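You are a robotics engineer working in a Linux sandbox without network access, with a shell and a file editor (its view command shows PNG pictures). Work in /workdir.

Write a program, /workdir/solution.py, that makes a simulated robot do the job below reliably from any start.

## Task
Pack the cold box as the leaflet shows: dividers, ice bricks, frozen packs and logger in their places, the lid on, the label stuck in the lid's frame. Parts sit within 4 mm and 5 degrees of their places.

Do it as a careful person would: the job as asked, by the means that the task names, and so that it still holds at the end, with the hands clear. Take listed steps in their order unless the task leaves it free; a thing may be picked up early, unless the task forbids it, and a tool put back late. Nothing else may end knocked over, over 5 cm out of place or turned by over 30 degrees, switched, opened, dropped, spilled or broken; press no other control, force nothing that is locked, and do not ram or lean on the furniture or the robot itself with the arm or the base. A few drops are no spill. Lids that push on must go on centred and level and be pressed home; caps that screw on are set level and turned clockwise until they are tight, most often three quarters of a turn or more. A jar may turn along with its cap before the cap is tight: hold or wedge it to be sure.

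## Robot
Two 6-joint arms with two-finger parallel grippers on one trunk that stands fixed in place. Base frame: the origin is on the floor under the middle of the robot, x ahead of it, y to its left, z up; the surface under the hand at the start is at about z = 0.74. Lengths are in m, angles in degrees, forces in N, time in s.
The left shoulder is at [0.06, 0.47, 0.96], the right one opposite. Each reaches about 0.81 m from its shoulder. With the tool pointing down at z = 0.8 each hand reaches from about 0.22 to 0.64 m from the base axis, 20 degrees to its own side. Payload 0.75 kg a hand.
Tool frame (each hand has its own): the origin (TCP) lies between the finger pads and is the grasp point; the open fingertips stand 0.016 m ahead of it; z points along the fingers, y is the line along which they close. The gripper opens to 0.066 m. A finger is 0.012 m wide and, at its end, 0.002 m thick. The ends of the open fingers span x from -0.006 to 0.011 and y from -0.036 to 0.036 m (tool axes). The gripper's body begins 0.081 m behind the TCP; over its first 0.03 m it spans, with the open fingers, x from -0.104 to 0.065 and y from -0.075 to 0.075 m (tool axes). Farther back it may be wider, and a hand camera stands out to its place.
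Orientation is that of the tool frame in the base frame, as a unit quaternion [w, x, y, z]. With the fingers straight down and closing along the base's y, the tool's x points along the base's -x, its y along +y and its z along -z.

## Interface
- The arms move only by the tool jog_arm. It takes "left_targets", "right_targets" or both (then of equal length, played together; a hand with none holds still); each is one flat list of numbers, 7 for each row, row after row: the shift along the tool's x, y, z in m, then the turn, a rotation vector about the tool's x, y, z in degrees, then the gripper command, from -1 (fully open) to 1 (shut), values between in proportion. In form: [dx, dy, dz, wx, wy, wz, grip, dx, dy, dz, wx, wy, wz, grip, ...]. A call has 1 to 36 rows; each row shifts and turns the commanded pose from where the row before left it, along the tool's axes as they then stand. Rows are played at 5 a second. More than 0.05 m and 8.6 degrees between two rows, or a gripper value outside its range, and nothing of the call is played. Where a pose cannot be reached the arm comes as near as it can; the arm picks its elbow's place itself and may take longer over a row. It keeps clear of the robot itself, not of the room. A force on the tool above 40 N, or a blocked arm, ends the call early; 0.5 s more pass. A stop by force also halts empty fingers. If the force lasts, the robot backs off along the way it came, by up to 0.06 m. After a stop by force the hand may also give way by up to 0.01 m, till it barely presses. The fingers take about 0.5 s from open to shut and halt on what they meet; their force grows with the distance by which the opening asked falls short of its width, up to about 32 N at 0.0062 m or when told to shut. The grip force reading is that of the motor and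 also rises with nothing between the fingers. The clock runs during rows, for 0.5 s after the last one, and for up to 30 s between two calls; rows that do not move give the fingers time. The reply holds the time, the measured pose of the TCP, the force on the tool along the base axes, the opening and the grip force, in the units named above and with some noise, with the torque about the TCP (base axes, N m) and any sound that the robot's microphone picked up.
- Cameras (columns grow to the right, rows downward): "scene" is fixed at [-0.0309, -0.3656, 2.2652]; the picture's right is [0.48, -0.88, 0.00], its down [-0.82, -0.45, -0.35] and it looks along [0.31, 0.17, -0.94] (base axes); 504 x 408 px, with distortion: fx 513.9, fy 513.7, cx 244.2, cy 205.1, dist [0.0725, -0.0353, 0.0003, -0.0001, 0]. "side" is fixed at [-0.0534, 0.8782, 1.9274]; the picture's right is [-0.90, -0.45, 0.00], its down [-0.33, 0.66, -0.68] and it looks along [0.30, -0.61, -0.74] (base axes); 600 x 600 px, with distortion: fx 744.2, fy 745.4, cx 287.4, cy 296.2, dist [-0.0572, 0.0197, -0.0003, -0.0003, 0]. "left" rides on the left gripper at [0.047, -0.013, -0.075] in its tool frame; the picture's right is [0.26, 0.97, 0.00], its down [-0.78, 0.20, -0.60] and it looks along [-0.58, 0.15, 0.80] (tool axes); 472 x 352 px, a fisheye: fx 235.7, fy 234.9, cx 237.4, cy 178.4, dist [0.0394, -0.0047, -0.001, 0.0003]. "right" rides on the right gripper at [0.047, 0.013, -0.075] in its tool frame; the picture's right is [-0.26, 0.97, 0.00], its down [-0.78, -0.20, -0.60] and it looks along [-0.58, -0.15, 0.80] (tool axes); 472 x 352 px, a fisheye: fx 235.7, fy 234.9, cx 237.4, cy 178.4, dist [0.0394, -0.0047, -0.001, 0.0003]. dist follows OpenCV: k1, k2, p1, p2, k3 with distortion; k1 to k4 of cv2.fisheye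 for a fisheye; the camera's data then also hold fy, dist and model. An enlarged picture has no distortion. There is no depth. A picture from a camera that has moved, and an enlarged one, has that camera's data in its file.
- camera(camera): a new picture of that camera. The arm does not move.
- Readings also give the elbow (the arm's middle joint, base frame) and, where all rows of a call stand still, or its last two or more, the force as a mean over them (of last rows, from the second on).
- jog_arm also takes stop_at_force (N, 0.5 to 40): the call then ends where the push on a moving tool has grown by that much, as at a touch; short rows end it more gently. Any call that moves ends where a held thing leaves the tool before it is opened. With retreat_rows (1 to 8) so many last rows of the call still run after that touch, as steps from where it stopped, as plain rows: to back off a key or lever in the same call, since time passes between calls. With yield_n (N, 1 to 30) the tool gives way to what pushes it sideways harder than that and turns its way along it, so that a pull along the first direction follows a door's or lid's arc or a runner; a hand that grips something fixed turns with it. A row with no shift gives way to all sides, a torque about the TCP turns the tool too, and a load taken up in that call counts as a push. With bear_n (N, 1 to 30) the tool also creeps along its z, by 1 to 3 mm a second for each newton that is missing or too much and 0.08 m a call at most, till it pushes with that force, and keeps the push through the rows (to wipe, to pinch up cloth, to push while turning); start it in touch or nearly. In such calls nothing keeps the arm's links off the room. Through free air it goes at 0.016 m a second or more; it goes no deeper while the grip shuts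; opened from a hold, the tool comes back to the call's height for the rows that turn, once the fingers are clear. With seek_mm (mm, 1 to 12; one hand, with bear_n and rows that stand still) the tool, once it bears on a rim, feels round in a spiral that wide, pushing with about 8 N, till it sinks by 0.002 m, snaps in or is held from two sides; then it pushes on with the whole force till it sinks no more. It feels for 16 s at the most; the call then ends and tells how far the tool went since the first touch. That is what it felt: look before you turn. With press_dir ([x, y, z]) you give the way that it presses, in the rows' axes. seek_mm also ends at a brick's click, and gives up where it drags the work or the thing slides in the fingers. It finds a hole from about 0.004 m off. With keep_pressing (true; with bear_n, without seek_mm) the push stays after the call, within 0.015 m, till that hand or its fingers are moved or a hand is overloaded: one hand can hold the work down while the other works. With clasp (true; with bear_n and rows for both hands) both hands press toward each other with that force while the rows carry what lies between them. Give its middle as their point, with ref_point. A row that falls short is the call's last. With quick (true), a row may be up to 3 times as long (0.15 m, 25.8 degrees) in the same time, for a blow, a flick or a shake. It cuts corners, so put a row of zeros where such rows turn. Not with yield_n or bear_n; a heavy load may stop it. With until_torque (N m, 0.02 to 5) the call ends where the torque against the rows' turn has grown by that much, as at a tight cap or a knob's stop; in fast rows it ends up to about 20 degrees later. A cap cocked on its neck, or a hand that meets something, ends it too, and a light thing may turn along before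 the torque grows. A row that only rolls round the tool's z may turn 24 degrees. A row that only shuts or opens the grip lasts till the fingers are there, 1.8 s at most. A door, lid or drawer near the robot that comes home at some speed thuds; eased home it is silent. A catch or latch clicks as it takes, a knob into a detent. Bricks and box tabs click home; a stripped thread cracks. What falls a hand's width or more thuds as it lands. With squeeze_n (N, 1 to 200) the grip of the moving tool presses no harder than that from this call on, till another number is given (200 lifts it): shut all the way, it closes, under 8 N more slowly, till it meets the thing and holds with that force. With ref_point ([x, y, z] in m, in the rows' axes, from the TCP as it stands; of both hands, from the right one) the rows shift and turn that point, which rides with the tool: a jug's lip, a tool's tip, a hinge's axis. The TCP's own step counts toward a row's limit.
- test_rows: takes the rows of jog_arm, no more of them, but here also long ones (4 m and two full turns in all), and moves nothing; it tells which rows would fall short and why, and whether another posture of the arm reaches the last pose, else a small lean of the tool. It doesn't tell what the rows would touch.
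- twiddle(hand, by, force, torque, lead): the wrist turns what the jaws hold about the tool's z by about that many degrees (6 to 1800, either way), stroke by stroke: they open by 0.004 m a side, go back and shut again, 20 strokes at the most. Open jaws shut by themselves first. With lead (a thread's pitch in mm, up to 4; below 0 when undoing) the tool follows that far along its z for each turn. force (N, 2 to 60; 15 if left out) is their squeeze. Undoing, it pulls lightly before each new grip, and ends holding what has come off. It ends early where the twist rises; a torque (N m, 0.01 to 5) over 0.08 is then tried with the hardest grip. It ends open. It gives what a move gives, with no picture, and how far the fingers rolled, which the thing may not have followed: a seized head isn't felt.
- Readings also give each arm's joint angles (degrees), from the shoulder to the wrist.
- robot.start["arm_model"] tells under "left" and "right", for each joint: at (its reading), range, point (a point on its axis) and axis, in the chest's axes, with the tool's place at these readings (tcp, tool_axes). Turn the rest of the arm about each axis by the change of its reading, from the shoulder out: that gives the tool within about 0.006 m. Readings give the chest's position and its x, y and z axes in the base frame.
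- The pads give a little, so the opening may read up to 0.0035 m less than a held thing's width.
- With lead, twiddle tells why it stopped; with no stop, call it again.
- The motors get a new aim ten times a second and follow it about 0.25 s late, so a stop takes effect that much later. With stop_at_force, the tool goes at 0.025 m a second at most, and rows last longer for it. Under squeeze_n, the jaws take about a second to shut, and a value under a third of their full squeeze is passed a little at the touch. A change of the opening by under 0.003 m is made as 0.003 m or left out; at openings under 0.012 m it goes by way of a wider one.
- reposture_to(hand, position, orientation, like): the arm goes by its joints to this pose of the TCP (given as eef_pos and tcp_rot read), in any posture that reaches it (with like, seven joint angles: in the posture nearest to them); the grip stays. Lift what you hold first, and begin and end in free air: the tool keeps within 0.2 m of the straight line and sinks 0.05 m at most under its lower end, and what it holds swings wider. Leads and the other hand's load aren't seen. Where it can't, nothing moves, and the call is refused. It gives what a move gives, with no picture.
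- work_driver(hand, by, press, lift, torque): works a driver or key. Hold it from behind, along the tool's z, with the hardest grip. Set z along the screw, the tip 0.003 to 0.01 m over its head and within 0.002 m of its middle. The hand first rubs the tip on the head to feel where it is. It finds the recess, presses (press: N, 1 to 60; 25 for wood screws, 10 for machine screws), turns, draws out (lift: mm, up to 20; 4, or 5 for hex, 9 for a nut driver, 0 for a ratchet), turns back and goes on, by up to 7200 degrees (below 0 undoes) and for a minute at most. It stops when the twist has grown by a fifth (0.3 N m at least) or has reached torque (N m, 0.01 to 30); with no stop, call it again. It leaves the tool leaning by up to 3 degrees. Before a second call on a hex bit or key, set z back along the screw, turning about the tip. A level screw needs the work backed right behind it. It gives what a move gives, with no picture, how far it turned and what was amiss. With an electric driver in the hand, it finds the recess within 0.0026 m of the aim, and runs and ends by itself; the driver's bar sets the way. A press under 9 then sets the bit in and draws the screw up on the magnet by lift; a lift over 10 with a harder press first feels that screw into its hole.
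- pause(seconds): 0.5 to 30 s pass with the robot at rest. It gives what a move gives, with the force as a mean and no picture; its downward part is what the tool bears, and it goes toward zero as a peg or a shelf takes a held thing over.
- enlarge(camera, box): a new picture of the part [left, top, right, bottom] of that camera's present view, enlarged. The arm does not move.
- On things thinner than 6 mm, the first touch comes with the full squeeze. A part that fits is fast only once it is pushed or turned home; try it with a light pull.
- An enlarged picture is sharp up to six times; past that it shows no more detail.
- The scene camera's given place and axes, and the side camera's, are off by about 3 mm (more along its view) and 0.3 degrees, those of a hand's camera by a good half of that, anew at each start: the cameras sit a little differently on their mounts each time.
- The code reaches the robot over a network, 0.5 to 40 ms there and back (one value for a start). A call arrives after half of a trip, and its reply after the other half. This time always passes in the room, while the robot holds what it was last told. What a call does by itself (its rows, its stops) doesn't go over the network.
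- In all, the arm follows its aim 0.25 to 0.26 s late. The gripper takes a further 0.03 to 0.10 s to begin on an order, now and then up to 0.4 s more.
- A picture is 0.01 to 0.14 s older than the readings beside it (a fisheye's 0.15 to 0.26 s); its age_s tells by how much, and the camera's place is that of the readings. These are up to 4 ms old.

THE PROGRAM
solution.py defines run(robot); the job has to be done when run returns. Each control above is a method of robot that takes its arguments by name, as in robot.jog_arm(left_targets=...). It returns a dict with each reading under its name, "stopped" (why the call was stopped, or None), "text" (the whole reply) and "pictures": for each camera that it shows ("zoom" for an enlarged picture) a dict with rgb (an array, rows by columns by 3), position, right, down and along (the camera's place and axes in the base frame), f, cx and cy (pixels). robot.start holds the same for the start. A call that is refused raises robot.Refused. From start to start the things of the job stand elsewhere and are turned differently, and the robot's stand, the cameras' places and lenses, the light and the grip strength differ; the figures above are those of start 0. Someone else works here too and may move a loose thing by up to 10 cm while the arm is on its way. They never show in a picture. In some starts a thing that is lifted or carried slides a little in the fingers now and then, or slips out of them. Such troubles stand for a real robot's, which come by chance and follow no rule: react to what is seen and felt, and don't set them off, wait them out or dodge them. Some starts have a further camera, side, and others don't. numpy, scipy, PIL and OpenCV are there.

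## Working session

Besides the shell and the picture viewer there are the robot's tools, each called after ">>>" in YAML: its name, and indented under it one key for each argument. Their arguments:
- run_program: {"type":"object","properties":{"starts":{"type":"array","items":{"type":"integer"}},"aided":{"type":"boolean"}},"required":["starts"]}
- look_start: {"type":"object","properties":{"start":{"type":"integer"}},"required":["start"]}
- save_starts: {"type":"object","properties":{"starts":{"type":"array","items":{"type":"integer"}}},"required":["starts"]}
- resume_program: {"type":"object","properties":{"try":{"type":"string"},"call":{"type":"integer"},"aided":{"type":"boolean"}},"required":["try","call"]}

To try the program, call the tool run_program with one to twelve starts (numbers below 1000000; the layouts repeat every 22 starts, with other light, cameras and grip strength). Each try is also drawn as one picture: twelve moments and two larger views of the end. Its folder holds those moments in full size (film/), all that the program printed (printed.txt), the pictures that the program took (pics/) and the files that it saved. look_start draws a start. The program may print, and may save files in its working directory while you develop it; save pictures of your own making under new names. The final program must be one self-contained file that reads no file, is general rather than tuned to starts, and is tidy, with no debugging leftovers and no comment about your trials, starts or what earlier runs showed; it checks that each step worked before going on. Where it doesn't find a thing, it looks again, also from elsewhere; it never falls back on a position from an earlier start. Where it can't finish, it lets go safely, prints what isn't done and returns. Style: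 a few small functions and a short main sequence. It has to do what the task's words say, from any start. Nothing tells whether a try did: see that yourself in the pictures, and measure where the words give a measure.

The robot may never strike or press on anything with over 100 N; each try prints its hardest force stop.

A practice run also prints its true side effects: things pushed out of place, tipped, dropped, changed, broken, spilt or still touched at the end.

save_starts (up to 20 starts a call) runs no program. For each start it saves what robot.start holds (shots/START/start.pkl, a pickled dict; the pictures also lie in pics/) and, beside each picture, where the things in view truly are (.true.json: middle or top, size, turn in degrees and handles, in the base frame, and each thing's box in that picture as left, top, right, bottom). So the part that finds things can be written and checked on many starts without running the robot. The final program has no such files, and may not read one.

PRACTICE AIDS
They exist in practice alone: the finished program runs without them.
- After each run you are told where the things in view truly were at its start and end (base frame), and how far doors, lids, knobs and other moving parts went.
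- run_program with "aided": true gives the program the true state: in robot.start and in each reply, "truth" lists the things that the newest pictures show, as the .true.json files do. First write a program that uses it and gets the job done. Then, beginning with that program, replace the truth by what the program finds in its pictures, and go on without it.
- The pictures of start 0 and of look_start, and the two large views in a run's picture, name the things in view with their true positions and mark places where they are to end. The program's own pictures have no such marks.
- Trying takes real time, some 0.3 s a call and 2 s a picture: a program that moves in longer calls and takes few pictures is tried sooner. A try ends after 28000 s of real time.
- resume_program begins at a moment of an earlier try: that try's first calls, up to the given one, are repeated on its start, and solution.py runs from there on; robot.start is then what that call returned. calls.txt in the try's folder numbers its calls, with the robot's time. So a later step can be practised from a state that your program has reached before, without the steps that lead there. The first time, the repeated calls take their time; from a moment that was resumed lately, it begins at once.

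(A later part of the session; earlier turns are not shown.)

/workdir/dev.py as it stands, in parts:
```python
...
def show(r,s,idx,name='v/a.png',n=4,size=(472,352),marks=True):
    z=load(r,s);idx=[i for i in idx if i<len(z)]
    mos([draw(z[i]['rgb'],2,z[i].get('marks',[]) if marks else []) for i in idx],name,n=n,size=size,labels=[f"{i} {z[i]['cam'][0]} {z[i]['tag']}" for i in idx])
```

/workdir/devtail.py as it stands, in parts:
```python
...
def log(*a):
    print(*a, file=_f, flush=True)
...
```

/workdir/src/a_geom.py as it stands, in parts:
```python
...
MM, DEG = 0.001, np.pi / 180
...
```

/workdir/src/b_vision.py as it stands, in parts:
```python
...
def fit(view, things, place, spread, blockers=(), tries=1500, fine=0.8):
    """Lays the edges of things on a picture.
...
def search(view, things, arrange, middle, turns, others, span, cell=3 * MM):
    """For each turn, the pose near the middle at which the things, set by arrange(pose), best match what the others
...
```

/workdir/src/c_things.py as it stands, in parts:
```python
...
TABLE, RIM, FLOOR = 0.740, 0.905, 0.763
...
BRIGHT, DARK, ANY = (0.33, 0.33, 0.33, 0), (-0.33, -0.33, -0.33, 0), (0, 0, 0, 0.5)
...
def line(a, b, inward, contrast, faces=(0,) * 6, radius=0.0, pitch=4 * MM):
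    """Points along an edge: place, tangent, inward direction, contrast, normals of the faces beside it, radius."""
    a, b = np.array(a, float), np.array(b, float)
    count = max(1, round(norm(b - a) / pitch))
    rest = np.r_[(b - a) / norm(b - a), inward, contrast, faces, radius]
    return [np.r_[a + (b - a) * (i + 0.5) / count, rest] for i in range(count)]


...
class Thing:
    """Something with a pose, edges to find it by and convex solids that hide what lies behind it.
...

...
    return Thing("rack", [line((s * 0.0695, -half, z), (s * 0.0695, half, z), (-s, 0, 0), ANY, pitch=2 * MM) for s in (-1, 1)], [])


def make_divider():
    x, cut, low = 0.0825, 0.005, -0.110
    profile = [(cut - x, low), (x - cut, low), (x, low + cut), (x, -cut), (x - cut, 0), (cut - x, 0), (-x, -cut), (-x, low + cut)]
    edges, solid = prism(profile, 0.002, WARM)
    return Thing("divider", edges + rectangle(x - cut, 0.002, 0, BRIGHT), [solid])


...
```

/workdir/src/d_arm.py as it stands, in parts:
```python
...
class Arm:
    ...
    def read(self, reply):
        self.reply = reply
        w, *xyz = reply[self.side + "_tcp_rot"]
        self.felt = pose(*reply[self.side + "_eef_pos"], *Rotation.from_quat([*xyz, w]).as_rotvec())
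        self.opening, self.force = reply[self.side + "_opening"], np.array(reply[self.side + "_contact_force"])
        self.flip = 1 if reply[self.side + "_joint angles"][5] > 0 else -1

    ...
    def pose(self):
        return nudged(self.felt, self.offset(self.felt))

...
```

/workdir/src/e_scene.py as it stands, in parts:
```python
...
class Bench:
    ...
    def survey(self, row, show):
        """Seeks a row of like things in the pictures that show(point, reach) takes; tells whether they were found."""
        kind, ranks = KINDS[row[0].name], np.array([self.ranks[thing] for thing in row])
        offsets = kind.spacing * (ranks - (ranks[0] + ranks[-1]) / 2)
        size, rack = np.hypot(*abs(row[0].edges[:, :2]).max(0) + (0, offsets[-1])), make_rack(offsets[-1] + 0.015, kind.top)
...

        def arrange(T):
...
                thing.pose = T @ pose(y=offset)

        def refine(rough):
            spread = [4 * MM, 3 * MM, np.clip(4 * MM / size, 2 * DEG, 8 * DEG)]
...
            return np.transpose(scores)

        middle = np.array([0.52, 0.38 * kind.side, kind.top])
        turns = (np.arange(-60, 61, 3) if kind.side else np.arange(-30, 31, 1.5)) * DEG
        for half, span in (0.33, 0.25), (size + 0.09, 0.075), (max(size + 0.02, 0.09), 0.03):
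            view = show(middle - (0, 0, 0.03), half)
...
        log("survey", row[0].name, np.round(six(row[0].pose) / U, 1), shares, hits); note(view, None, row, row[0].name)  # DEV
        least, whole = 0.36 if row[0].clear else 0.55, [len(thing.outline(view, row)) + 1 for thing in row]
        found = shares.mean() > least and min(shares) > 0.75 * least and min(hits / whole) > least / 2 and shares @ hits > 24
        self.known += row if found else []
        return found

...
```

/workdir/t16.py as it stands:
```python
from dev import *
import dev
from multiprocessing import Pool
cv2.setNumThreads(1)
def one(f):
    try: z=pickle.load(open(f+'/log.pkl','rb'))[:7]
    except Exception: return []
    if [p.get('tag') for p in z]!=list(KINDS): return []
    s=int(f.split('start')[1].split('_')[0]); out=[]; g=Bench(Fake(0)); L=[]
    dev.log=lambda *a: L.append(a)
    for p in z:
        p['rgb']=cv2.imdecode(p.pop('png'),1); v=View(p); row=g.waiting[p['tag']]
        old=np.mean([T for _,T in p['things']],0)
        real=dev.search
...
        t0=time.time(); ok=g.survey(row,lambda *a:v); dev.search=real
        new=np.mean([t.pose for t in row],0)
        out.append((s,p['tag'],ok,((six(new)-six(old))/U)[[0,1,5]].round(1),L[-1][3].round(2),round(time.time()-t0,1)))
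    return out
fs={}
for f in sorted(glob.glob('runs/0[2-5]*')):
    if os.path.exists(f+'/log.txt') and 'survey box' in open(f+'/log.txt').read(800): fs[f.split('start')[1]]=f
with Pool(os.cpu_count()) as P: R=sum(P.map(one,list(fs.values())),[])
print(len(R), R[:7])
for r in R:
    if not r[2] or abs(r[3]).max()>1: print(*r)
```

View /workdir/v/a.png

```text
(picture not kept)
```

```bash
cd /workdir && python - <<'E'
def sub(f, a, b):
    t = open(f).read(); assert t.count(a) == 1, (f, a, t.count(a)); open(f, "w").write(t.replace(a, b))
E = "src/e_scene.py"
t = open(E).read()
a = t.index("        offsets = kind.spacing"); b = t.index('        log("survey"')
t = t[:a] + '''        offsets = kind.spacing * (ranks - (ranks[0] + ranks[-1]) / 2)
        size, rack = np.hypot(*abs(row[0].edges[:, :2]).max(0) + (0, offsets[-1])), make_rack(offsets[-1] + 0.015)
        things = [*row, rack] if kind.spacing else row

        def arrange(T):
            for thing, offset in zip([*row, rack], [*offsets, 0]):
                thing.pose = T @ pose(y=offset)

        def refine(rough):
            spread = [4 * MM, 3 * MM, np.clip(4 * MM / size, 2 * DEG, 8 * DEG)]
            scores = fit(view, things, lambda u: arrange(rough @ pose(u[0], u[1], rz=u[2])), spread, self.known, 400, 1.0)[2]
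            return np.transpose(scores)

        middle = np.array([0.52, 0.38 * kind.side, kind.top])
        turns = (np.arange(-60, 61, 3) if kind.side else np.arange(-30, 31, 1.5)) * DEG
        for half, span in (0.33, 0.25), (size + 0.09, 0.075), (max(size + 0.02, 0.09), 0.03):
            view = show(middle - (0, 0, 0.03), half)
            finds = search(view, things, arrange, middle, turns, self.known, span)[:8]
            finds += [finds[0] @ pose(y=y) for y in (-kind.spacing, kind.spacing)]
            shares, hits = refine(max(finds, key=lambda rough: np.dot(*refine(rough))))[:, :len(row)]
            middle = rack.pose[:3, 3]
''' + t[b:]
open(E, "w").write(t)
sub("src/c_things.py", "def make_divider():", '''def make_rack(half):
    """The long edges of the plate that a row of parts stands on; its frame lies in the plate."""
    return Thing("rack", [line((s * 0.0695, -half, 0), (s * 0.0695, half, 0), (-s, 0, 0), ANY, pitch=2 * MM) for s in (-1, 1)], [])


def make_divider():''')
sub("src/c_things.py", '''def make_rack(half):
    """The long edges of the plate that a row of parts stands on; its frame lies in the plate."""
    return Thing("rack", [line((s * 0.0695, -half, 0), (s * 0.0695, half, 0)''', '''def make_rack(half, top):
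    """The long edges of the plate under a row of parts that have their tops at that height."""
    z = TABLE + 0.004 - top
    return Thing("rack", [line((s * 0.0695, -half, z), (s * 0.0695, half, z)''')
sub(E, "make_rack(offsets[-1] + 0.015)", "make_rack(offsets[-1] + 0.015, kind.top)")
E
sed -i 's/dev.search=lambda \*a: \[old\] if a\[-1\]>0.1 else real(\*a)/dev.search=lambda *a: [old] if a[-1]>0.05 else real(*a)/' t16.py; time OMP_NUM_THREADS=1 OPENBLAS_NUM_THREADS=1 python t16.py | cut -c1-150
```

```text
434 [(10, 'box', np.True_, array([-0.,  0., -0.]), array([0.82]), 2.0), (10, 'lid', np.True_, array([ 0., -0., -0.]), array([1.]), 1.3), (10, 'divider
14 divider True [-6.8 -0.4 -0. ] [0.84 0.98 0.89 0.75 0.74 0.83] 3.2
27 pack True [ 2.  -0.3  0.1] [0.35 0.44 0.59 0.51] 2.4
43 logger True [0.  0.1 1.1] [1.] 0.5
25 logger True [-0.1  0.4  2.5] [0.77] 0.4
28 lid True [-14.    0.   -0.1] [1.] 1.2
38 pack True [-7.4 -0.  -1.1] [0.49 0.57 0.52 0.62] 2.8
40 pack True [-2.1  0.5 -0.6] [0.5  0.52 0.65 0.66] 2.9
42 divider True [-3.3  0.1  0. ] [0.75 0.79 0.85 0.94 0.79 0.88] 3.6
49 pack True [-1.8  0.4 -0.6] [0.52 0.44 0.65 0.62] 2.9
50 logger True [0.1 0.  1.1] [1.] 0.4
57 pack True [-2.5  0.1 -0.7] [0.58 0.51 0.59 0.62] 3.4
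60 pack True [ -2.3 -64.   -0.2] [0.56 0.58 0.69 0.67] 2.6
62 pack True [-2.3  0.4 -0.5] [0.58 0.57 0.6  0.57] 2.9
63 pack True [-2.3 -0.3 -0.3] [0.53 0.64 0.55 0.59] 3.1
70 pack True [-2.2 -0.7 -0.3] [0.52 0.45 0.64 0.62] 3.1
70 logger True [0.1 0.2 2. ] [1.] 0.4
76 pack True [-2.5 -0.1 -0.4] [0.55 0.5  0.56 0.61] 3.2
81 pack True [-7.9 -5.1  5.4] [0.43 0.4  0.33 0.46] 2.9
83 pack True [-2.   0.1 -0.5] [0.51 0.49 0.58 0.63] 2.9
real	6m23.055s
user	12m2.166s
sys	0m12.787s
```

```bash
cd /workdir && for x in "80 0.018" "81 0.018" "83 -0.088"; do set -- $x; echo "== $x"; awk -v k="## brick $2" '$0==k{f=1;next} /^##/{f=0} f' runs/053_start$1/log.txt | grep -E "plan|lower|RETRY|TRUE|  see" | cut -c1-118 | head -42; done | head -110
```

```text
== 80 0.018
  plan -0.126 left 1 [25.     0.    -0.127  0.     0.001  0.012]
  see l 0.92 [ 1.4  0.9 -0.1  0.8 -0.  -0.1] box [410.3 -12.4  -0.4] li0.84/170 br0.74/50 br0.92/80
  TRUE [0.654, 0.269, 0.805] -129.0 0 [0.744, 0.866] est-true [ 0.4  4.  -0.1] rot [  0.8  -0.3 -38.2]
   lower 0.03 lean 0.0 foot [-0.9 -1.2 27.9  0.5 -0.4 -0.1]
   lower 0.02 lean 0.0 foot [-0.5 -1.  14.5  0.7 -0.4 -0.2]
  see r 0.99 [-4.   0.3 -0.5  0.4 -0.2  0.1] box [410.6 -12.6  -0.5] bo0.75/395 li0.79/341 di0.65/77 di0.65/77 di0.68/
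  see l 0.73 [-3.8 -0.2  1.3 -0.9 -0.4  0.7] box [410.5 -12.3  -0.3] bo0.77/317 li0.57/33 di0.79/56 di0.68/43 di0.73/6
  TRUE [0.407, 0.002, 0.98] -91.0 1 [0.918, 1.042] est-true [-1.7  0.6  0.8] rot [-0.3 -0.8  0.3]
   lower 0.004 lean 0.0 foot [ 0.3  0.2  5.6  0.  -0.3  0.2]
   lower -0.018 lean 0.0 foot [ -1.2   2.9 -20.8   0.7   0.2   0.4]
  see r 0.92 [ 0.5  0.1 -1.3  0.   0.6 -0.2] box [410.6 -12.5  -0.4] bo0.78/378 li0.80/343 di0.66/79 di0.62/74 di0.70/
  see l 0.69 [ 0.5  0.3  0.1 -0.5  0.7  0.2] box [410.2 -12.6  -0.2] bo0.80/293 di0.80/63 di0.57/43 di0.65/57 di0.34/3
  TRUE [0.412, 0.006, 0.944] -90.0 1 [0.883, 1.006] est-true [-1.9  0.2  0.8] rot [-0.   0.8  0.5]
   lower -0.028 lean 0.0 foot [  2.2   1.5 -31.5   0.1   0.    0. ]
   lower -0.05 lean 0.0 foot [  6.   -2.3 -32.4  -1.2  -1.7   0. ]
RETRY
   lower 0.03 lean 0.0 foot [ 0.4 -0.4 32.3 -0.4 -0.4 -0.1]
   lower 0.02 lean 0.0 foot [ 0.6 -0.7 13.3  0.3  0.2  0.2]
  see r 0.93 [ 0.1  0.5 -1.2  0.5  2.   0.1] box [410.4 -12.9  -0.3] bo0.75/401 li0.82/353 di0.64/76 di0.61/73 di0.74/
  see l 0.85 [ 1.5  0.8 -0.9  1.   2.9 -0.4] box [410.5 -12.3  -0.2] bo0.77/309 li0.84/41 di0.79/53 di0.63/40 di0.67/5
  TRUE [0.409, 0.008, 0.979] -91.0 3 [0.915, 1.043] est-true [-1.9  1.2  0.2] rot [ 1.4  3.2 -0.2]
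   lower 0.004 lean 0.0 foot [ 2.9  1.9  3.1 -0.  -0.2  0.1]
   lower -0.018 lean 0.0 foot [ -2.6   0.6 -20.6   0.3   0.2  -0.1]
  see r 0.95 [-0.7  0.3 -1.3  0.3 -1.1 -0.1] box [410.5 -12.5  -0.3] bo0.77/380 li0.81/350 di0.69/82 di0.64/76 di0.61/
  see l 0.85 [-0.1  0.1 -0.4 -0.1 -0.3 -0.3] box [410.3 -12.5  -0.1] bo0.80/308 di0.80/59 di0.57/39 di0.71/58 di0.37/3
  TRUE [0.409, 0.008, 0.945] -90.0 2 [0.883, 1.008] est-true [-2.4  1.  -0.5] rot [ 0.3 -0.2 -0.5]
   lower -0.028 lean 0.0 foot [ -1.5  -1.5 -24.8  -0.2  -0.1  -0.5]
   lower -0.05 lean 0.0 foot [  2.5  -3.  -33.5  -1.2  -1.4  -0.2]
RETRY
   lower 0.03 lean 0.0 foot [-1.5  0.7 33.9 -0.2 -0.1 -0.1]
   lower 0.02 lean 0.0 foot [-0.7  0.6 15.1  0.6  0.2  0.1]
  see r 0.96 [ 0.3  0.4 -0.4  0.5  1.2  0.1] box [410.1 -12.6  -0.2] bo0.73/382 li0.78/338 di0.71/84 di0.71/85 di0.71/
  see l 0.86 [ 0.2 -0.1  0.2  0.4  1.7 -0.2] box [409.9 -12.1  -0.1] bo0.79/295 li0.74/72 di0.78/45 di0.66/33 di0.76/5
  TRUE [0.411, 0.0, 0.982] -90.0 2 [0.919, 1.046] est-true [-1.2  0.2  0. ] rot [ 1.   2.1 -0.1]
   lower 0.004 lean 0.0 foot [1.6 1.4 3.5 0.3 0.2 0.1]
   lower -0.018 lean 0.0 foot [ -1.3   0.7 -18.9   0.1   0.1   0.1]
  see r 0.93 [-0.1  0.2 -1.   0.1 -0.5 -0. ] box [409.9 -12.3  -0.1] bo0.77/365 li0.79/342 di0.73/87 di0.67/80 di0.89/
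  see l 0.9 [ 0.2  0.3 -0.5 -0.1  0.  -0.3] box [409.5 -12.2  -0. ] bo0.81/320 li0.71/15 di0.82/53 di0.67/40 di0.71/63
  TRUE [0.411, 0.001, 0.947] -90.0 1 [0.885, 1.009] est-true [-1.   0.9 -1.1] rot [-0.  -0.1 -0.1]
   lower -0.028 lean 0.0 foot [ -0.7  -0.6 -26.9  -0.4  -0.1   0. ]
   lower -0.05 lean 0.0 foot [  3.2  -4.2 -33.9  -1.3  -1.5  -0.2]
RETRY
== 81 0.018
  plan -0.126 left 1 [25.     0.    -0.127  0.     0.001  0.012]
  see l 1.0 [ 1.3 -0.8 -0.3 -0.   0.  -0.2] box [408.7 -15.7  -0.5] li0.84/192 br1.00/68 br0.69/70
  TRUE [0.651, 0.267, 0.805] -107.0 0 [0.744, 0.866] est-true [ 0.2  1.4 -0.3] rot [ -0.    0.  -17.1]
   lower 0.03 lean 0.0 foot [-0.9  1.5 29.3  0.3 -0.3 -0.3]
   lower 0.02 lean 0.0 foot [-1.   1.9 14.2  0.8 -0.  -0. ]
  see r 0.94 [-3.3  0.4 -0.7  0.4  0.4  0.2] box [408.6 -16.3  -0.6] bo0.76/403 li0.67/278 di0.37/44 di0.63/75 di0.58/
  see l 0.87 [-3.1  0.9 -0.7  1.2  0.8 -0.2] box [408.6 -16.1  -0.5] bo0.79/328 li0.60/31 di0.70/45 di0.72/50 di0.47/3
  TRUE [0.408, 0.007, 0.98] -91.0 0 [0.918, 1.041] est-true [-1.9  2.  -0.9] rot [ 2.   1.2 -0.4]
   lower 0.004 lean 0.0 foot [ 0.1  0.9  3.1  0.2 -0.2  0.1]
   lower -0.018 lean 0.0 foot [ -0.1   0.3 -20.7   0.3   0.1   0.1]
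  see r 0.88 [-0.8 -0.3 -0.9 -0.6 -0.6 -0. ] box [408.7 -16.3  -0.6] bo0.78/366 li0.65/265 di0.41/49 di0.63/75 di0.86/
  see l 0.92 [-0.   0.5 -1.3 -0.2  0.  -0.3] box [408.5 -16.4  -0.5] bo0.77/294 di0.71/48 di0.75/56 di0.31/26 di0.61/6
  TRUE [0.412, 0.002, 0.946] -90.0 2 [0.883, 1.008] est-true [-1.7  3.1 -2.6] rot [ 0.  -0.1 -0.1]
   lower -0.028 lean 0.0 foot [  0.7  -2.2 -23.   -0.6  -0.2   0.1]
   lower -0.05 lean 0.0 foot [  4.5  -4.6 -35.3  -1.5  -1.3   0.2]
RETRY
   lower 0.03 lean 0.0 foot [-0.   1.6 30.2  0.  -0.4 -0.1]
   lower 0.02 lean 0.0 foot [ 0.1  0.9 21.8  0.  -0.3 -0.1]
  see r 0.97 [0.2 0.2 1.6 0.1 1.8 0.1] box [408.6 -16.8  -0.6] bo0.71/402 li0.71/288 di0.54/64 di0.61/73 di0.61/73 di0
  see l 0.88 [ 0.9 -0.7  1.6  0.7  2.1  0. ] box [408.6 -16.4  -0.5] bo0.80/312 li0.76/61 di0.65/36 di0.70/42 di0.68/4
  TRUE [0.409, 0.007, 0.99] -90.0 2 [0.928, 1.053] est-true [-2.1  2.1  0.1] rot [ 0.7  2.1 -0.1]
   lower 0.004 lean 0.0 foot [-0.4  1.1  1.9  0.   0.3  0.1]
   lower -0.018 lean 0.0 foot [ -1.   -0.6 -16.4   0.1  -0.2   0.2]
  see r 0.92 [-0.9 -0.  -1.  -0.1 -1.  -0. ] box [408.5 -16.5  -0.5] bo0.78/379 li0.66/275 di0.63/75 di0.39/46 di0.44/
  see l 0.93 [-0.6  0.3 -0.7 -0.  -0.3 -0.3] box [408.2 -16.3  -0.4] bo0.76/294 di0.69/43 di0.67/47 di0.54/43 di0.67/7
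  TRUE [0.409, 0.005, 0.95] -90.0 2 [0.887, 1.013] est-true [-1.3  2.7 -1.7] rot [ 0.1 -0.6 -0.2]
   lower -0.028 lean 0.0 foot [ -1.3  -1.7 -25.1  -0.2  -0.4   0.1]
   lower -0.05 lean 0.0 foot [  3.4  -4.4 -34.3  -1.1  -1.2   0.1]
RETRY
   lower 0.03 lean 0.0 foot [ 1.4  0.6 33.6 -0.2 -0.4  0. ]
   lower 0.02 lean 0.0 foot [ 0.2 -0.4 16.1  0.1  0.1  0.1]
  see r 0.96 [0.6 0.2 0.3 0.2 1.1 0.1] box [408.1 -16.7  -0.4] bo0.74/385 li0.69/287 di0.40/48 di0.55/66 di0.56/67 di0
  see l 0.95 [ 0.7 -0.2  0.6  0.1  1.5  0.1] box [407.9 -16.2  -0.3] bo0.75/282 li0.51/57 di0.68/32 di0.73/40 di0.28/1
  TRUE [0.412, -0.002, 0.984] -90.0 2 [0.921, 1.047] est-true [-1.   2.6 -0.7] rot [0.3 1.7 0. ]
   lower 0.004 lean 0.0 foot [ 0.7  0.1  2.8  0.1 -0.1  0. ]
   lower -0.018 lean 0.0 foot [ -0.9  -1.  -18.4   0.1  -0.    0. ]
  see r 0.88 [-0.7 -0.2 -1.7 -0.5 -0.3 -0.1] box [407.8 -16.4  -0.3] bo0.80/368 li0.63/264 di0.61/73 di0.27/32 br0.88/
  see l 0.9 [-0.6  0.8 -1.8 -0.2  0.  -0.4] box [407.5 -16.3  -0.3] bo0.75/295 li0.57/13 di0.68/40 di0.61/40 di0.69/75
  TRUE [0.411, -0.003, 0.948] -90.0 2 [0.886, 1.01] est-true [-1.3  2.7 -2.8] rot [-0.  -0.1 -0.3]
   lower -0.028 lean 0.0 foot [ -1.8  -0.9 -26.7   0.   -0.   -0. ]
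   lower -0.05 lean 0.0 foot [  0.3  -3.3 -35.2  -1.   -1.   -0.1]
RETRY
== 83 -0.088
  plan -0.0 left 1 [50.    -0.021 -0.115  0.051  0.064  0.005]
  see r 0.77 None box [412.6 -18.9  -0.1] bo0.77/593 li0.84/337 di0.96/114 di0.85/101 di0.94/112 di0.96/114 di0.76/90 
  see l 0.91 [-0.8 -0.1 -0.4 -0.  -0.1  0.1] box [412.6 -18.9  -0.1] li0.89/225 br0.61/43 br0.91/80 br0.71/73
  TRUE [0.586, 0.257, 0.805] -97.0 0 [0.744, 0.866] est-true [-1.7  3.2 -0.4] rot [-0.  -0.1 -6.8]
   lower 0.03 lean 9.0 foot [ 1.3 -1.6 24.  -8.  -0.3  0. ]
   lower 0.02 lean 8.0 foot [ 0.5 -0.2 18.4 -7.9 -0.1  0.3]
  see r 0.89 [ 1.8 -0.1  0.7 -0.1 -0.8  0. ] box [412.6 -19.1  -0.1] bo0.81/239 li0.87/346 di0.92/109 di0.68/81 br0.73
  see l 0.33 [ 0.   0.1 -3.   0.2 -0.1  0.4] box [412.2 -18.8  -0.2] bo0.83/234 li0.83/50 di0.75/60 di0.48/10 di0.78/5
  TRUE [0.416, -0.097, 0.988] -90.0 8 [0.925, 1.051] est-true [-0.8  1.7 -2.2] rot [-7.8 -0.7  0.3]
   lower 0.004 lean 6.0 foot [  1.9   1.2 -10.2  -4.8   0.3  -0.1]
   lower -0.018 lean 4.5 foot [  1.9   1.6 -10.9  -4.8  -0.3   0.4]
RETRY
   lower 0.03 lean 7.3 foot [-1.  -0.9 37.2 -7.6 -0.2 -0.1]
   lower 0.02 lean 6.5 foot [-0.7 -0.6 23.2 -6.7 -0.1 -0.2]
  see r 0.92 [-0.5  0.1  3.1  0.1 -0.  -0.2] box [412.3 -19.   -0.2] bo0.82/254 li0.89/355 di0.66/79 di0.66/79 di0.69/
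  see l 0.57 [-0.1 -0.   2.6  0.3 -0.   0.1] box [412.  -18.5  -0.2] bo0.84/247 li0.80/43 di0.70/60 di0.80/56 di0.57/4
  TRUE [0.409, -0.092, 0.991] -91.0 7 [0.929, 1.053] est-true [-1.9  1.5  0.5] rot [-6.5 -0.1  0. ]
   lower 0.004 lean 4.8 foot [ 1.2 -0.4  9.3 -5.5 -0.3  0.1]
   lower -0.018 lean 3.0 foot [  2.    2.3 -25.1  -2.3   0.1   0.1]
  see r 0.89 [ 1.1  0.   0.1 -0.5  0.4  0. ] box [411.9 -18.8  -0.3] bo0.84/215 li0.85/344 br0.72/39 br0.89/100 br1.00
  see l 0.59 [-0.2 -0.  -0.3 -0.3  0.2 -0. ] box [411.3 -18.4  -0.2] bo0.87/277 di0.64/61 di0.44/12 di0.76/74 di0.47/4
  TRUE [0.412, -0.095, 0.94] -91.0 3 [0.878, 1.002] est-true [0.5 0.9 1. ] rot [-2.6  0.5  0.2]
   lower -0.028 lean 2.0 foot [ -0.2   3.4 -29.   -1.5   0.3   0.5]
```

```bash
cd /workdir && wc -l src/*.py && cat src/f_job.py
```

```text
   54 src/a_geom.py
  161 src/b_vision.py
  186 src/c_things.py
  280 src/d_arm.py
  140 src/e_scene.py
  292 src/f_job.py
   90 src/f_logger.py
  110 src/g_label.py
   60 src/h_main.py
 1373 total


# ---------------------------------------------------------------- packing

# For each part: its height, its thickness where it is gripped, its weight, how far below its top the
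# fingertips take it, how far off its middle they may do so, its sideways play in its place, how far to
# the side its lowest edge lies, the levels below the rim where that may catch and where it comes to rest,
# the least share of its edges that a hand's camera finds, and how much too high it may look when it is down.
Part = namedtuple("Part", "height thickness weight bite shift play seam lips floor share proud")
PARTS = {
    "divider": Part(0.110, 0.004, 0.2, 0.018, 0.058, 0.0003, 0, [0], FLOOR - RIM, 0.4, 0.004),
    "brick": Part(0.122, 0.022, 3.7, 0.021, 0.050, 0.0035, 0, [0, -0.032], FLOOR - RIM, 0.6, 0.008),
    "pack": Part(0.128, 0.026, 2.0, 0.026, 0.012, 0.003, 0.007, [0, -0.032], FLOOR - RIM, 0.06, 0.012),
    "logger": Part(0.085, 0.018, 0.5, 0.015, 0.012, 0.002, 0, [-0.060], -0.1025, 0.6, 0.005),
    "lid": Part(0.030, 0.022, 0.5, -0.005, 0.028, 0.0003, 0, [0], -0.010, 0.65, 0.003),
}
ASKEW = 7 * DEG


def watch(bench, arm):
    """Sets the idle hand beside the box, from where it sees a held part face on."""
    post = bench.box.pose @ tool(0, 0.27 * arm.sign, 0.17, 50 * DEG, -90 * arm.sign * DEG)
    arm.bend_wrist(1)
    if norm(gap(arm.pose, post)) > 0.1:
        arm.move(raised(arm.pose, 1.04))
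        arm.asked = OPEN
        arm.move(post)
        bench.look([arm])


def calibrate(bench, arm):
    """Learns from the box how the arm and its camera truly stand."""
    arm.move(bench.box.pose @ tool(-0.06, 0.06 * arm.sign, 0.07, 10 * DEG))
    arm.find_mount()
    bench.look([arm])
    watch(bench, arm)


def lowered(bench, slot, part, level, lean=0.0):
    """The pose of a part that has its foot at that level in the slot and leans sideways."""
    pivot = max(level, (level + part.lips[-1]) / 2)
    return bench.box.pose @ slot @ pose(z=pivot, rx=lean) @ pose(z=level - pivot + part.height)


def lowest_level(bench, arm, thing, slot, grip):
    """How deep the hand can take the thing before it would touch the box or what is in it."""
    part = PARTS[thing.name]
    hull, level = apply(grip, arm.hull(part.thickness + 0.005)), part.floor
    while level < 0 and min(bench.room(apply(lowered(bench, slot, part, level), hull), thing).values()) < 0.002:
        level += 0.003
    return level


def way_in(thing, grip):
    """The hand's poses on its way to a grip: where it looks, where its fingers come round the thing, and the grip."""
    way = grip[:3, 2] if KINDS[thing.name].count > 1 else np.array([0, 0, -0.85])
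    return [thing.pose @ pose(z=up) @ pose(*-back * way) @ grip for back, up in ((0.05, 0.02), (0.035, 0), (0, 0))]


def crowding(bench, points, thing):
    """How badly the points of a hand at that thing crowd the things round it."""
    gaps = [distance - 0.005 * other.clear for other, distance in bench.room(points, thing).items()]
    LAST["room"] = min(gaps, default=1)  # DEV
    return np.interp(gaps, (-0.03, 0, 0.003, 0.012), (0.8, 0.2, 0.03, 0)).sum()


def picking_cost(bench, arm, thing, grip):
    """How badly a grip suits the arm and the room where the thing stands; one that has failed costs more."""
    way, hull = way_in(thing, grip), arm.hull(PARTS[thing.name].thickness + 0.022)
    return (crowding(bench, np.concatenate([apply(hand, hull) for hand in way]), thing)
            + max(arm.strain(pose(z=lift) @ way[-1]) for lift in (0, 0.07))
            + 0.05 * sum(norm(apply(way[-1] - hand, WRIST)) < 0.025 for hand in bench.tried))


def choose_grip(bench, name, slot):
    """The arm, the waiting part and the grip on it that best suit the reach and the room at both ends of the way, and their cost."""
    part, things, options = PARTS[name], [thing for thing in bench.waiting[name] if thing in bench.known], []
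    arms = [arm for arm in bench.arms if arm.sign != -KINDS[name].side]
    for arm, pitch, shift in product(arms, np.arange(-15, 66, 5) * DEG, np.arange(-7, 4) * part.shift / 7):
        grip = tips(shift, HANDLE * arm.sign * (name == "lid"), -part.bite, pitch)
        last = lowest_level(bench, arm, things[0], slot, grip)
        leans = {level: -arm.sign * part.play / (0.02 + max(part.lips[-1] - level, 0)) for level in np.linspace(0, last, 4)}
        cost = last + abs(shift) * (0.3 + 0.2 * part.weight) + 0.02 * abs(pitch - 25 * DEG)
        cost += max(arm.strain(lowered(bench, slot, part, *pair) @ grip) for pair in leans.items())
        for thing in things:
            if not options or cost < min(options)[0]:
                options.append((cost + picking_cost(bench, arm, thing, grip), len(options), arm, thing, grip))
                LAST[len(options) - 1] = np.array([pitch / DEG, shift, last, cost - last, options[-1][0] - cost, LAST["room"]])  # DEV
    log("  plan", round(min(options)[0], 3), min(options)[2].side, bench.ranks[min(options)[3]], LAST[min(options)[1]])  # DEV
    cost, _, arm, thing, grip = min(options)
    return arm, thing, grip, cost


def pick(bench, arm, thing, grip):
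    """Takes the thing up, provided that it is where it is thought to be."""
    part, arm.asked = PARTS[thing.name], OPEN
    spread = slack(2, 2, 1, 0.7, 0.3, 5 if thing.name == "logger" else 1)
    before = way_in(thing, grip)[0]
    bench.tried.append(thing.pose @ grip)
    arm.move(raised(arm.pose, 1.0), raised(before, 1.0), before)
    if bench.look([arm], thing, spread)[0] < part.share:
        raise Mishap("the " + thing.name + " is not where it was")
    _, near, hand = way_in(thing, grip)
    arm.asked = part.thickness + 0.022
    arm.move(near, speed=0.06)
    arm.move(hand, speed=0.05, free=False)
    if arm.pose[2, 3] > hand[2, 3] + 0.009:
        raise Mishap("the fingers do not get round the " + thing.name)
    arm.grip(0)
    if abs(arm.opening - part.thickness) > 0.002 + 0.2 * part.thickness:
        raise Mishap("the fingers missed the " + thing.name)
    arm.take(thing, inv(grip) @ pose(*six(grip @ inv(arm.pose) @ thing.pose) * [1, 0, 1, 0, 1, 0]), part.weight, part.thickness)
    log("  in hand", six(grip @ arm.hold) / U)  # DEV
    arm.move(pose(z=0.07) @ arm.pose, speed=0.08, free=False)


def lower(bench, arm, slot, level, **options):
    """Takes the held part's foot to that level, leaning it if the arm's reach needs that; gives how far it stays short."""
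    part = PARTS[arm.held.name]
    for lean in np.arange(0, 12, 0.25) * DEG:
        goal = lowered(bench, slot, part, level, -arm.sign * lean) @ inv(arm.hold)
        if arm.spare(arm.reading_for(goal)) > 0.002:
            break
    arm.move(raised(arm.pose, goal[2, 3]), goal, **options)
    arm.place(); log("   lower", round(level, 3), "lean", round(lean / DEG, 1), "foot", np.round(six(inv(bench.box.pose @ slot) @ arm.held.pose @ pose(z=-part.height)) / U, 1))  # DEV
    return arm.pose[2, 3] - goal[2, 3]


def seek_load(bench, arm, least):
    """Seeks the held part in all the ways in which it may have slid or turned."""
    view, was, finds = bench.other(arm).picture(), arm.hold, [(30, 0, arm.hold)]
    spread, blockers = slack(4, 0.5, 10, 1.5, 5, 0.7), bench.known + arm.fingers
    for turn in np.outer(np.arange(-40, 41, 8), slack(0, 0, 0, 0, 1, 0)):
        share, hits = fit(view, [arm.held], lambda step: arm.slide(was, step + turn), spread, blockers)[2][0]
        log("   seek", round(turn[4] / DEG), round(share, 2), hits, np.round(six(inv(was) @ arm.hold) / U, 1))  # DEV
        finds.append((hits * (share > least), len(finds), arm.hold))
    arm.hold = max(finds)[2]


def look_at_load(bench, arm, scale=1.0):
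    """Finds with both hands' cameras how the held part sits in the fingers; gives how far it has turned in them."""
    thing, was, tilt, arms = arm.held, arm.hold, arm.tilt, [bench.other(arm), arm]
    spread = slack(5 * scale, 0.7, 5 * scale, 2 if thing is bench.lid else 0.5, 5 * scale, 0.7)
    least = 0.48 if thing.clear else 0.7
    if bench.look(arms, thing, spread)[0] < least:
        log("EVENT wider look")  # DEV
        arm.hold = was
        seek_load(bench, arm, 0.87 * least)
        bench.look(arms, thing, spread / 2)
    return abs(arm.tilt - tilt)


def straighten(bench, arm):
    """Sets the lower corner of a part that has turned in the fingers on the box's side wall and rolls the part upright."""
    log("EVENT straighten", round(arm.tilt / DEG, 1))  # DEV
    part, tilt = PARTS[arm.held.name], arm.tilt
    x = np.sign(tilt) * arm.held.edges[:, 0].max()
    rim, corner = bench.box.pose @ pose(x, 0.149 * arm.sign - part.seam, -0.005), arm.hold @ pose(x, z=-part.height)
    rolled = [rim @ pose(ry=angle) @ inv(corner) for angle in np.linspace(tilt, 0, 4)]
    way = [pose(*apply(hand - rolled[0], TIPS)) @ rolled[0] for hand in rolled]
    over = pose(z=0.03) @ way[0]
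    arm.move(raised(arm.pose, over[2, 3]), over, speed=0.06)
    arm.move(*way, speed=0.015, free=False)
    arm.slide(arm.hold, (0, 0, 0, 0, -tilt, 0))


def hover(bench, arm, slot):
    """Holds the part over its slot and sees to it that it sits straight in the fingers."""
    for _ in range(3):
        if abs(arm.tilt) > ASKEW:
            straighten(bench, arm)
        lower(bench, arm, slot, 0.03)
        lower(bench, arm, slot, 0.02, speed=0.04)
        look_at_load(bench, arm)
        if abs(arm.tilt) < ASKEW:
            break


def insert(bench, arm, slot):
    """Works the held part into its slot as deep as the hand can follow; tells whether it went in."""
    part = PARTS[arm.held.name]
    hover(bench, arm, slot)
    level, last = 0.02, lowest_level(bench, arm, arm.held, slot, inv(arm.hold))
    for lip in part.lips:
        lower(bench, arm, slot @ pose(y=-part.seam * (lip < 0)), lip + 0.004, speed=0.04, free=level > 0)
        level = max(lip - 0.018, part.floor)
        if lower(bench, arm, slot, level, speed=0.004, wobble=0.0035, free=False) > 0.006:
            return False
        if level < last + 0.004:
            return True
        if look_at_load(bench, arm, 0.5) > 4 * DEG:
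            return False
    levels = np.linspace(level, last, 2 + int((level - last) / 0.03))[1:]
    return all(lower(bench, arm, slot, level, speed=0.015, wobble=0.002, free=False) < 0.012 for level in levels)


def put_in(bench, arm, slot):
    """Inserts the held part, aiming a little differently each time that it catches, and lets it go."""
    name = arm.held.name
    across = arm.sign * (MM + PARTS[name].play / 3)
    aims = [slot @ pose(x * MM, y * across) for x, y in ((-0.5, 0.3), (-2.5, 2), (0, -1.5), (-3, 0), (1.5, 2), (0, -3))]
    try:
        if not any(insert(bench, arm, aim) or log("RETRY") for aim in aims):
            raise Mishap("the " + name + " does not go in")
    except Mishap:
        slipped_in = not arm.held and norm(gap(arm.pose @ arm.hold, bench.box.pose @ slot)[:2]) < 0.02
        if not slipped_in:
            raise
    arm.let_go()


def dab(bench, x, y, height):
    """Presses the nearer hand's fingertips on a point of the box or in it; gives how far they stay above it."""
    arm = bench.left if y >= 0 else bench.right
    pitch = np.interp(abs(y), (0, 0.125), (25 * DEG, 0))
    over, onto = (bench.box.pose @ tips(x, y, height + z, pitch, -90 * arm.sign * DEG) for z in (0.018, -0.012))
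    arm.asked = 0
    arm.move(raised(arm.pose, over[2, 3]), raised(over, arm.pose[2, 3] - 0.05), over, speed=0.08)
    arm.move(onto, speed=0.02, free=False)
    return arm.pose[2, 3] - onto[2, 3] - 0.012


def is_seated(bench, thing, slot):
    """Tells whether the thing is seen to be down in its slot."""
    part = PARTS[thing.name]
    home = thing.pose = lowered(bench, slot, part, part.floor)
    shares = bench.look(sorted(bench.arms, key=lambda arm: -arm.pose[2, 3]), thing, slack(2, 1.5, 8, 1, 1, 1))
    log("  SEAT", thing.name, np.round(shares, 2), np.round(six(inv(home) @ thing.pose) / U, 1))  # DEV
    return max(shares) > max(part.share, 0.3) and thing.pose[2, 3] < home[2, 3] + part.proud


def press_home(bench, thing, slot):
    """Presses on the thing's top; tells whether it is then felt or seen to be down."""
    log("PRESS", thing.name)  # DEV
    part = PARTS[thing.name]
    for arm in bench.arms:
        watch(bench, arm)
    proud = dab(bench, 0, slot[1, 3], part.floor + part.height)
    log("  proud", proud)  # DEV
    for arm in bench.arms:
        watch(bench, arm)
    return is_seated(bench, thing, slot) or abs(proud) < 0.006


def stow(bench, name, y):
    """Puts one part of that kind into the slot that lies y from the box's middle."""
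    step(name, round(y, 3))  # DEV
    part, slot = PARTS[name], pose(y=y)
    bench.find(name)
    arm, thing, grip, _ = choose_grip(bench, name, slot)
    watch(bench, bench.other(arm))
    pick(bench, arm, thing, grip)
    put_in(bench, arm, slot)
    log("  in hand", six(grip @ arm.hold) / U)  # DEV
    if not (thing is not bench.lid and is_seated(bench, thing, slot) or press_home(bench, thing, slot)):
        raise Mishap("the " + name + " is not down in its place")
    bench.waiting[name].remove(thing)
    bench.packed[thing], thing.weight = slot @ pose(z=part.floor + part.height), float(part.play < MM)


def drag(bench, arm, thing, *points):
    """Draws a thing from one point to another with the fingertips on its top, provided that it is where it is thought to be."""
    log("EVENT drag")  # DEV
    start, end = (tips(*point, 35 * DEG, -35 * DEG * arm.sign) for point in points)
    arm.asked = 0
    arm.move(raised(arm.pose, 1.0), raised(start, 1.0), pose(z=0.05) @ start)
    if bench.look([arm], thing, slack(2, 2, 1, 0.7, 0.3, 1))[0] > PARTS[thing.name].share:
        arm.move(start, end, speed=0.025, free=False)
    arm.move(pose(z=0.04) @ arm.pose, speed=0.06)
    bench.forget([thing])


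def drag_lid(bench, goal):
    """Draws the lid's farther end toward the goal."""
    lid, x = bench.lid, bench.lid.pose[0, 3]
    spots = {arm: (np.clip(0.665 - x, -0.085, 0), 0.125 * arm.sign, -0.008) for arm in bench.arms}
    arm = max(bench.arms, key=lambda arm: norm(apply(lid.pose - goal, spots[arm])) - 0.003 * arm.sign)
    start, end = (apply(T, spots[arm]) for T in (lid.pose, goal))
    drag(bench, arm, lid, start, (max(end[0], goal[0, 3] - 0.025), *end[1:]))


def close_box(bench):
    """Puts the lid on; one that lies badly for the hands is first drawn nearer."""
    step("lid fetch")  # DEV
    for _ in range(6):
        bench.find("lid")
        _, y, z = bench.lid.pose[:3, 3]
        goal = pose(bench.box.pose[0, 3] + 0.232, y if y > 0.02 else min(y, -0.03), z)
        if norm(gap(bench.lid.pose, goal) * [1, 1, 0, 0, 0, 0.1]) < 0.012 or choose_grip(bench, "lid", pose())[-1] < 0.06:
            break
        drag_lid(bench, goal)
    stow(bench, "lid", 0)
```

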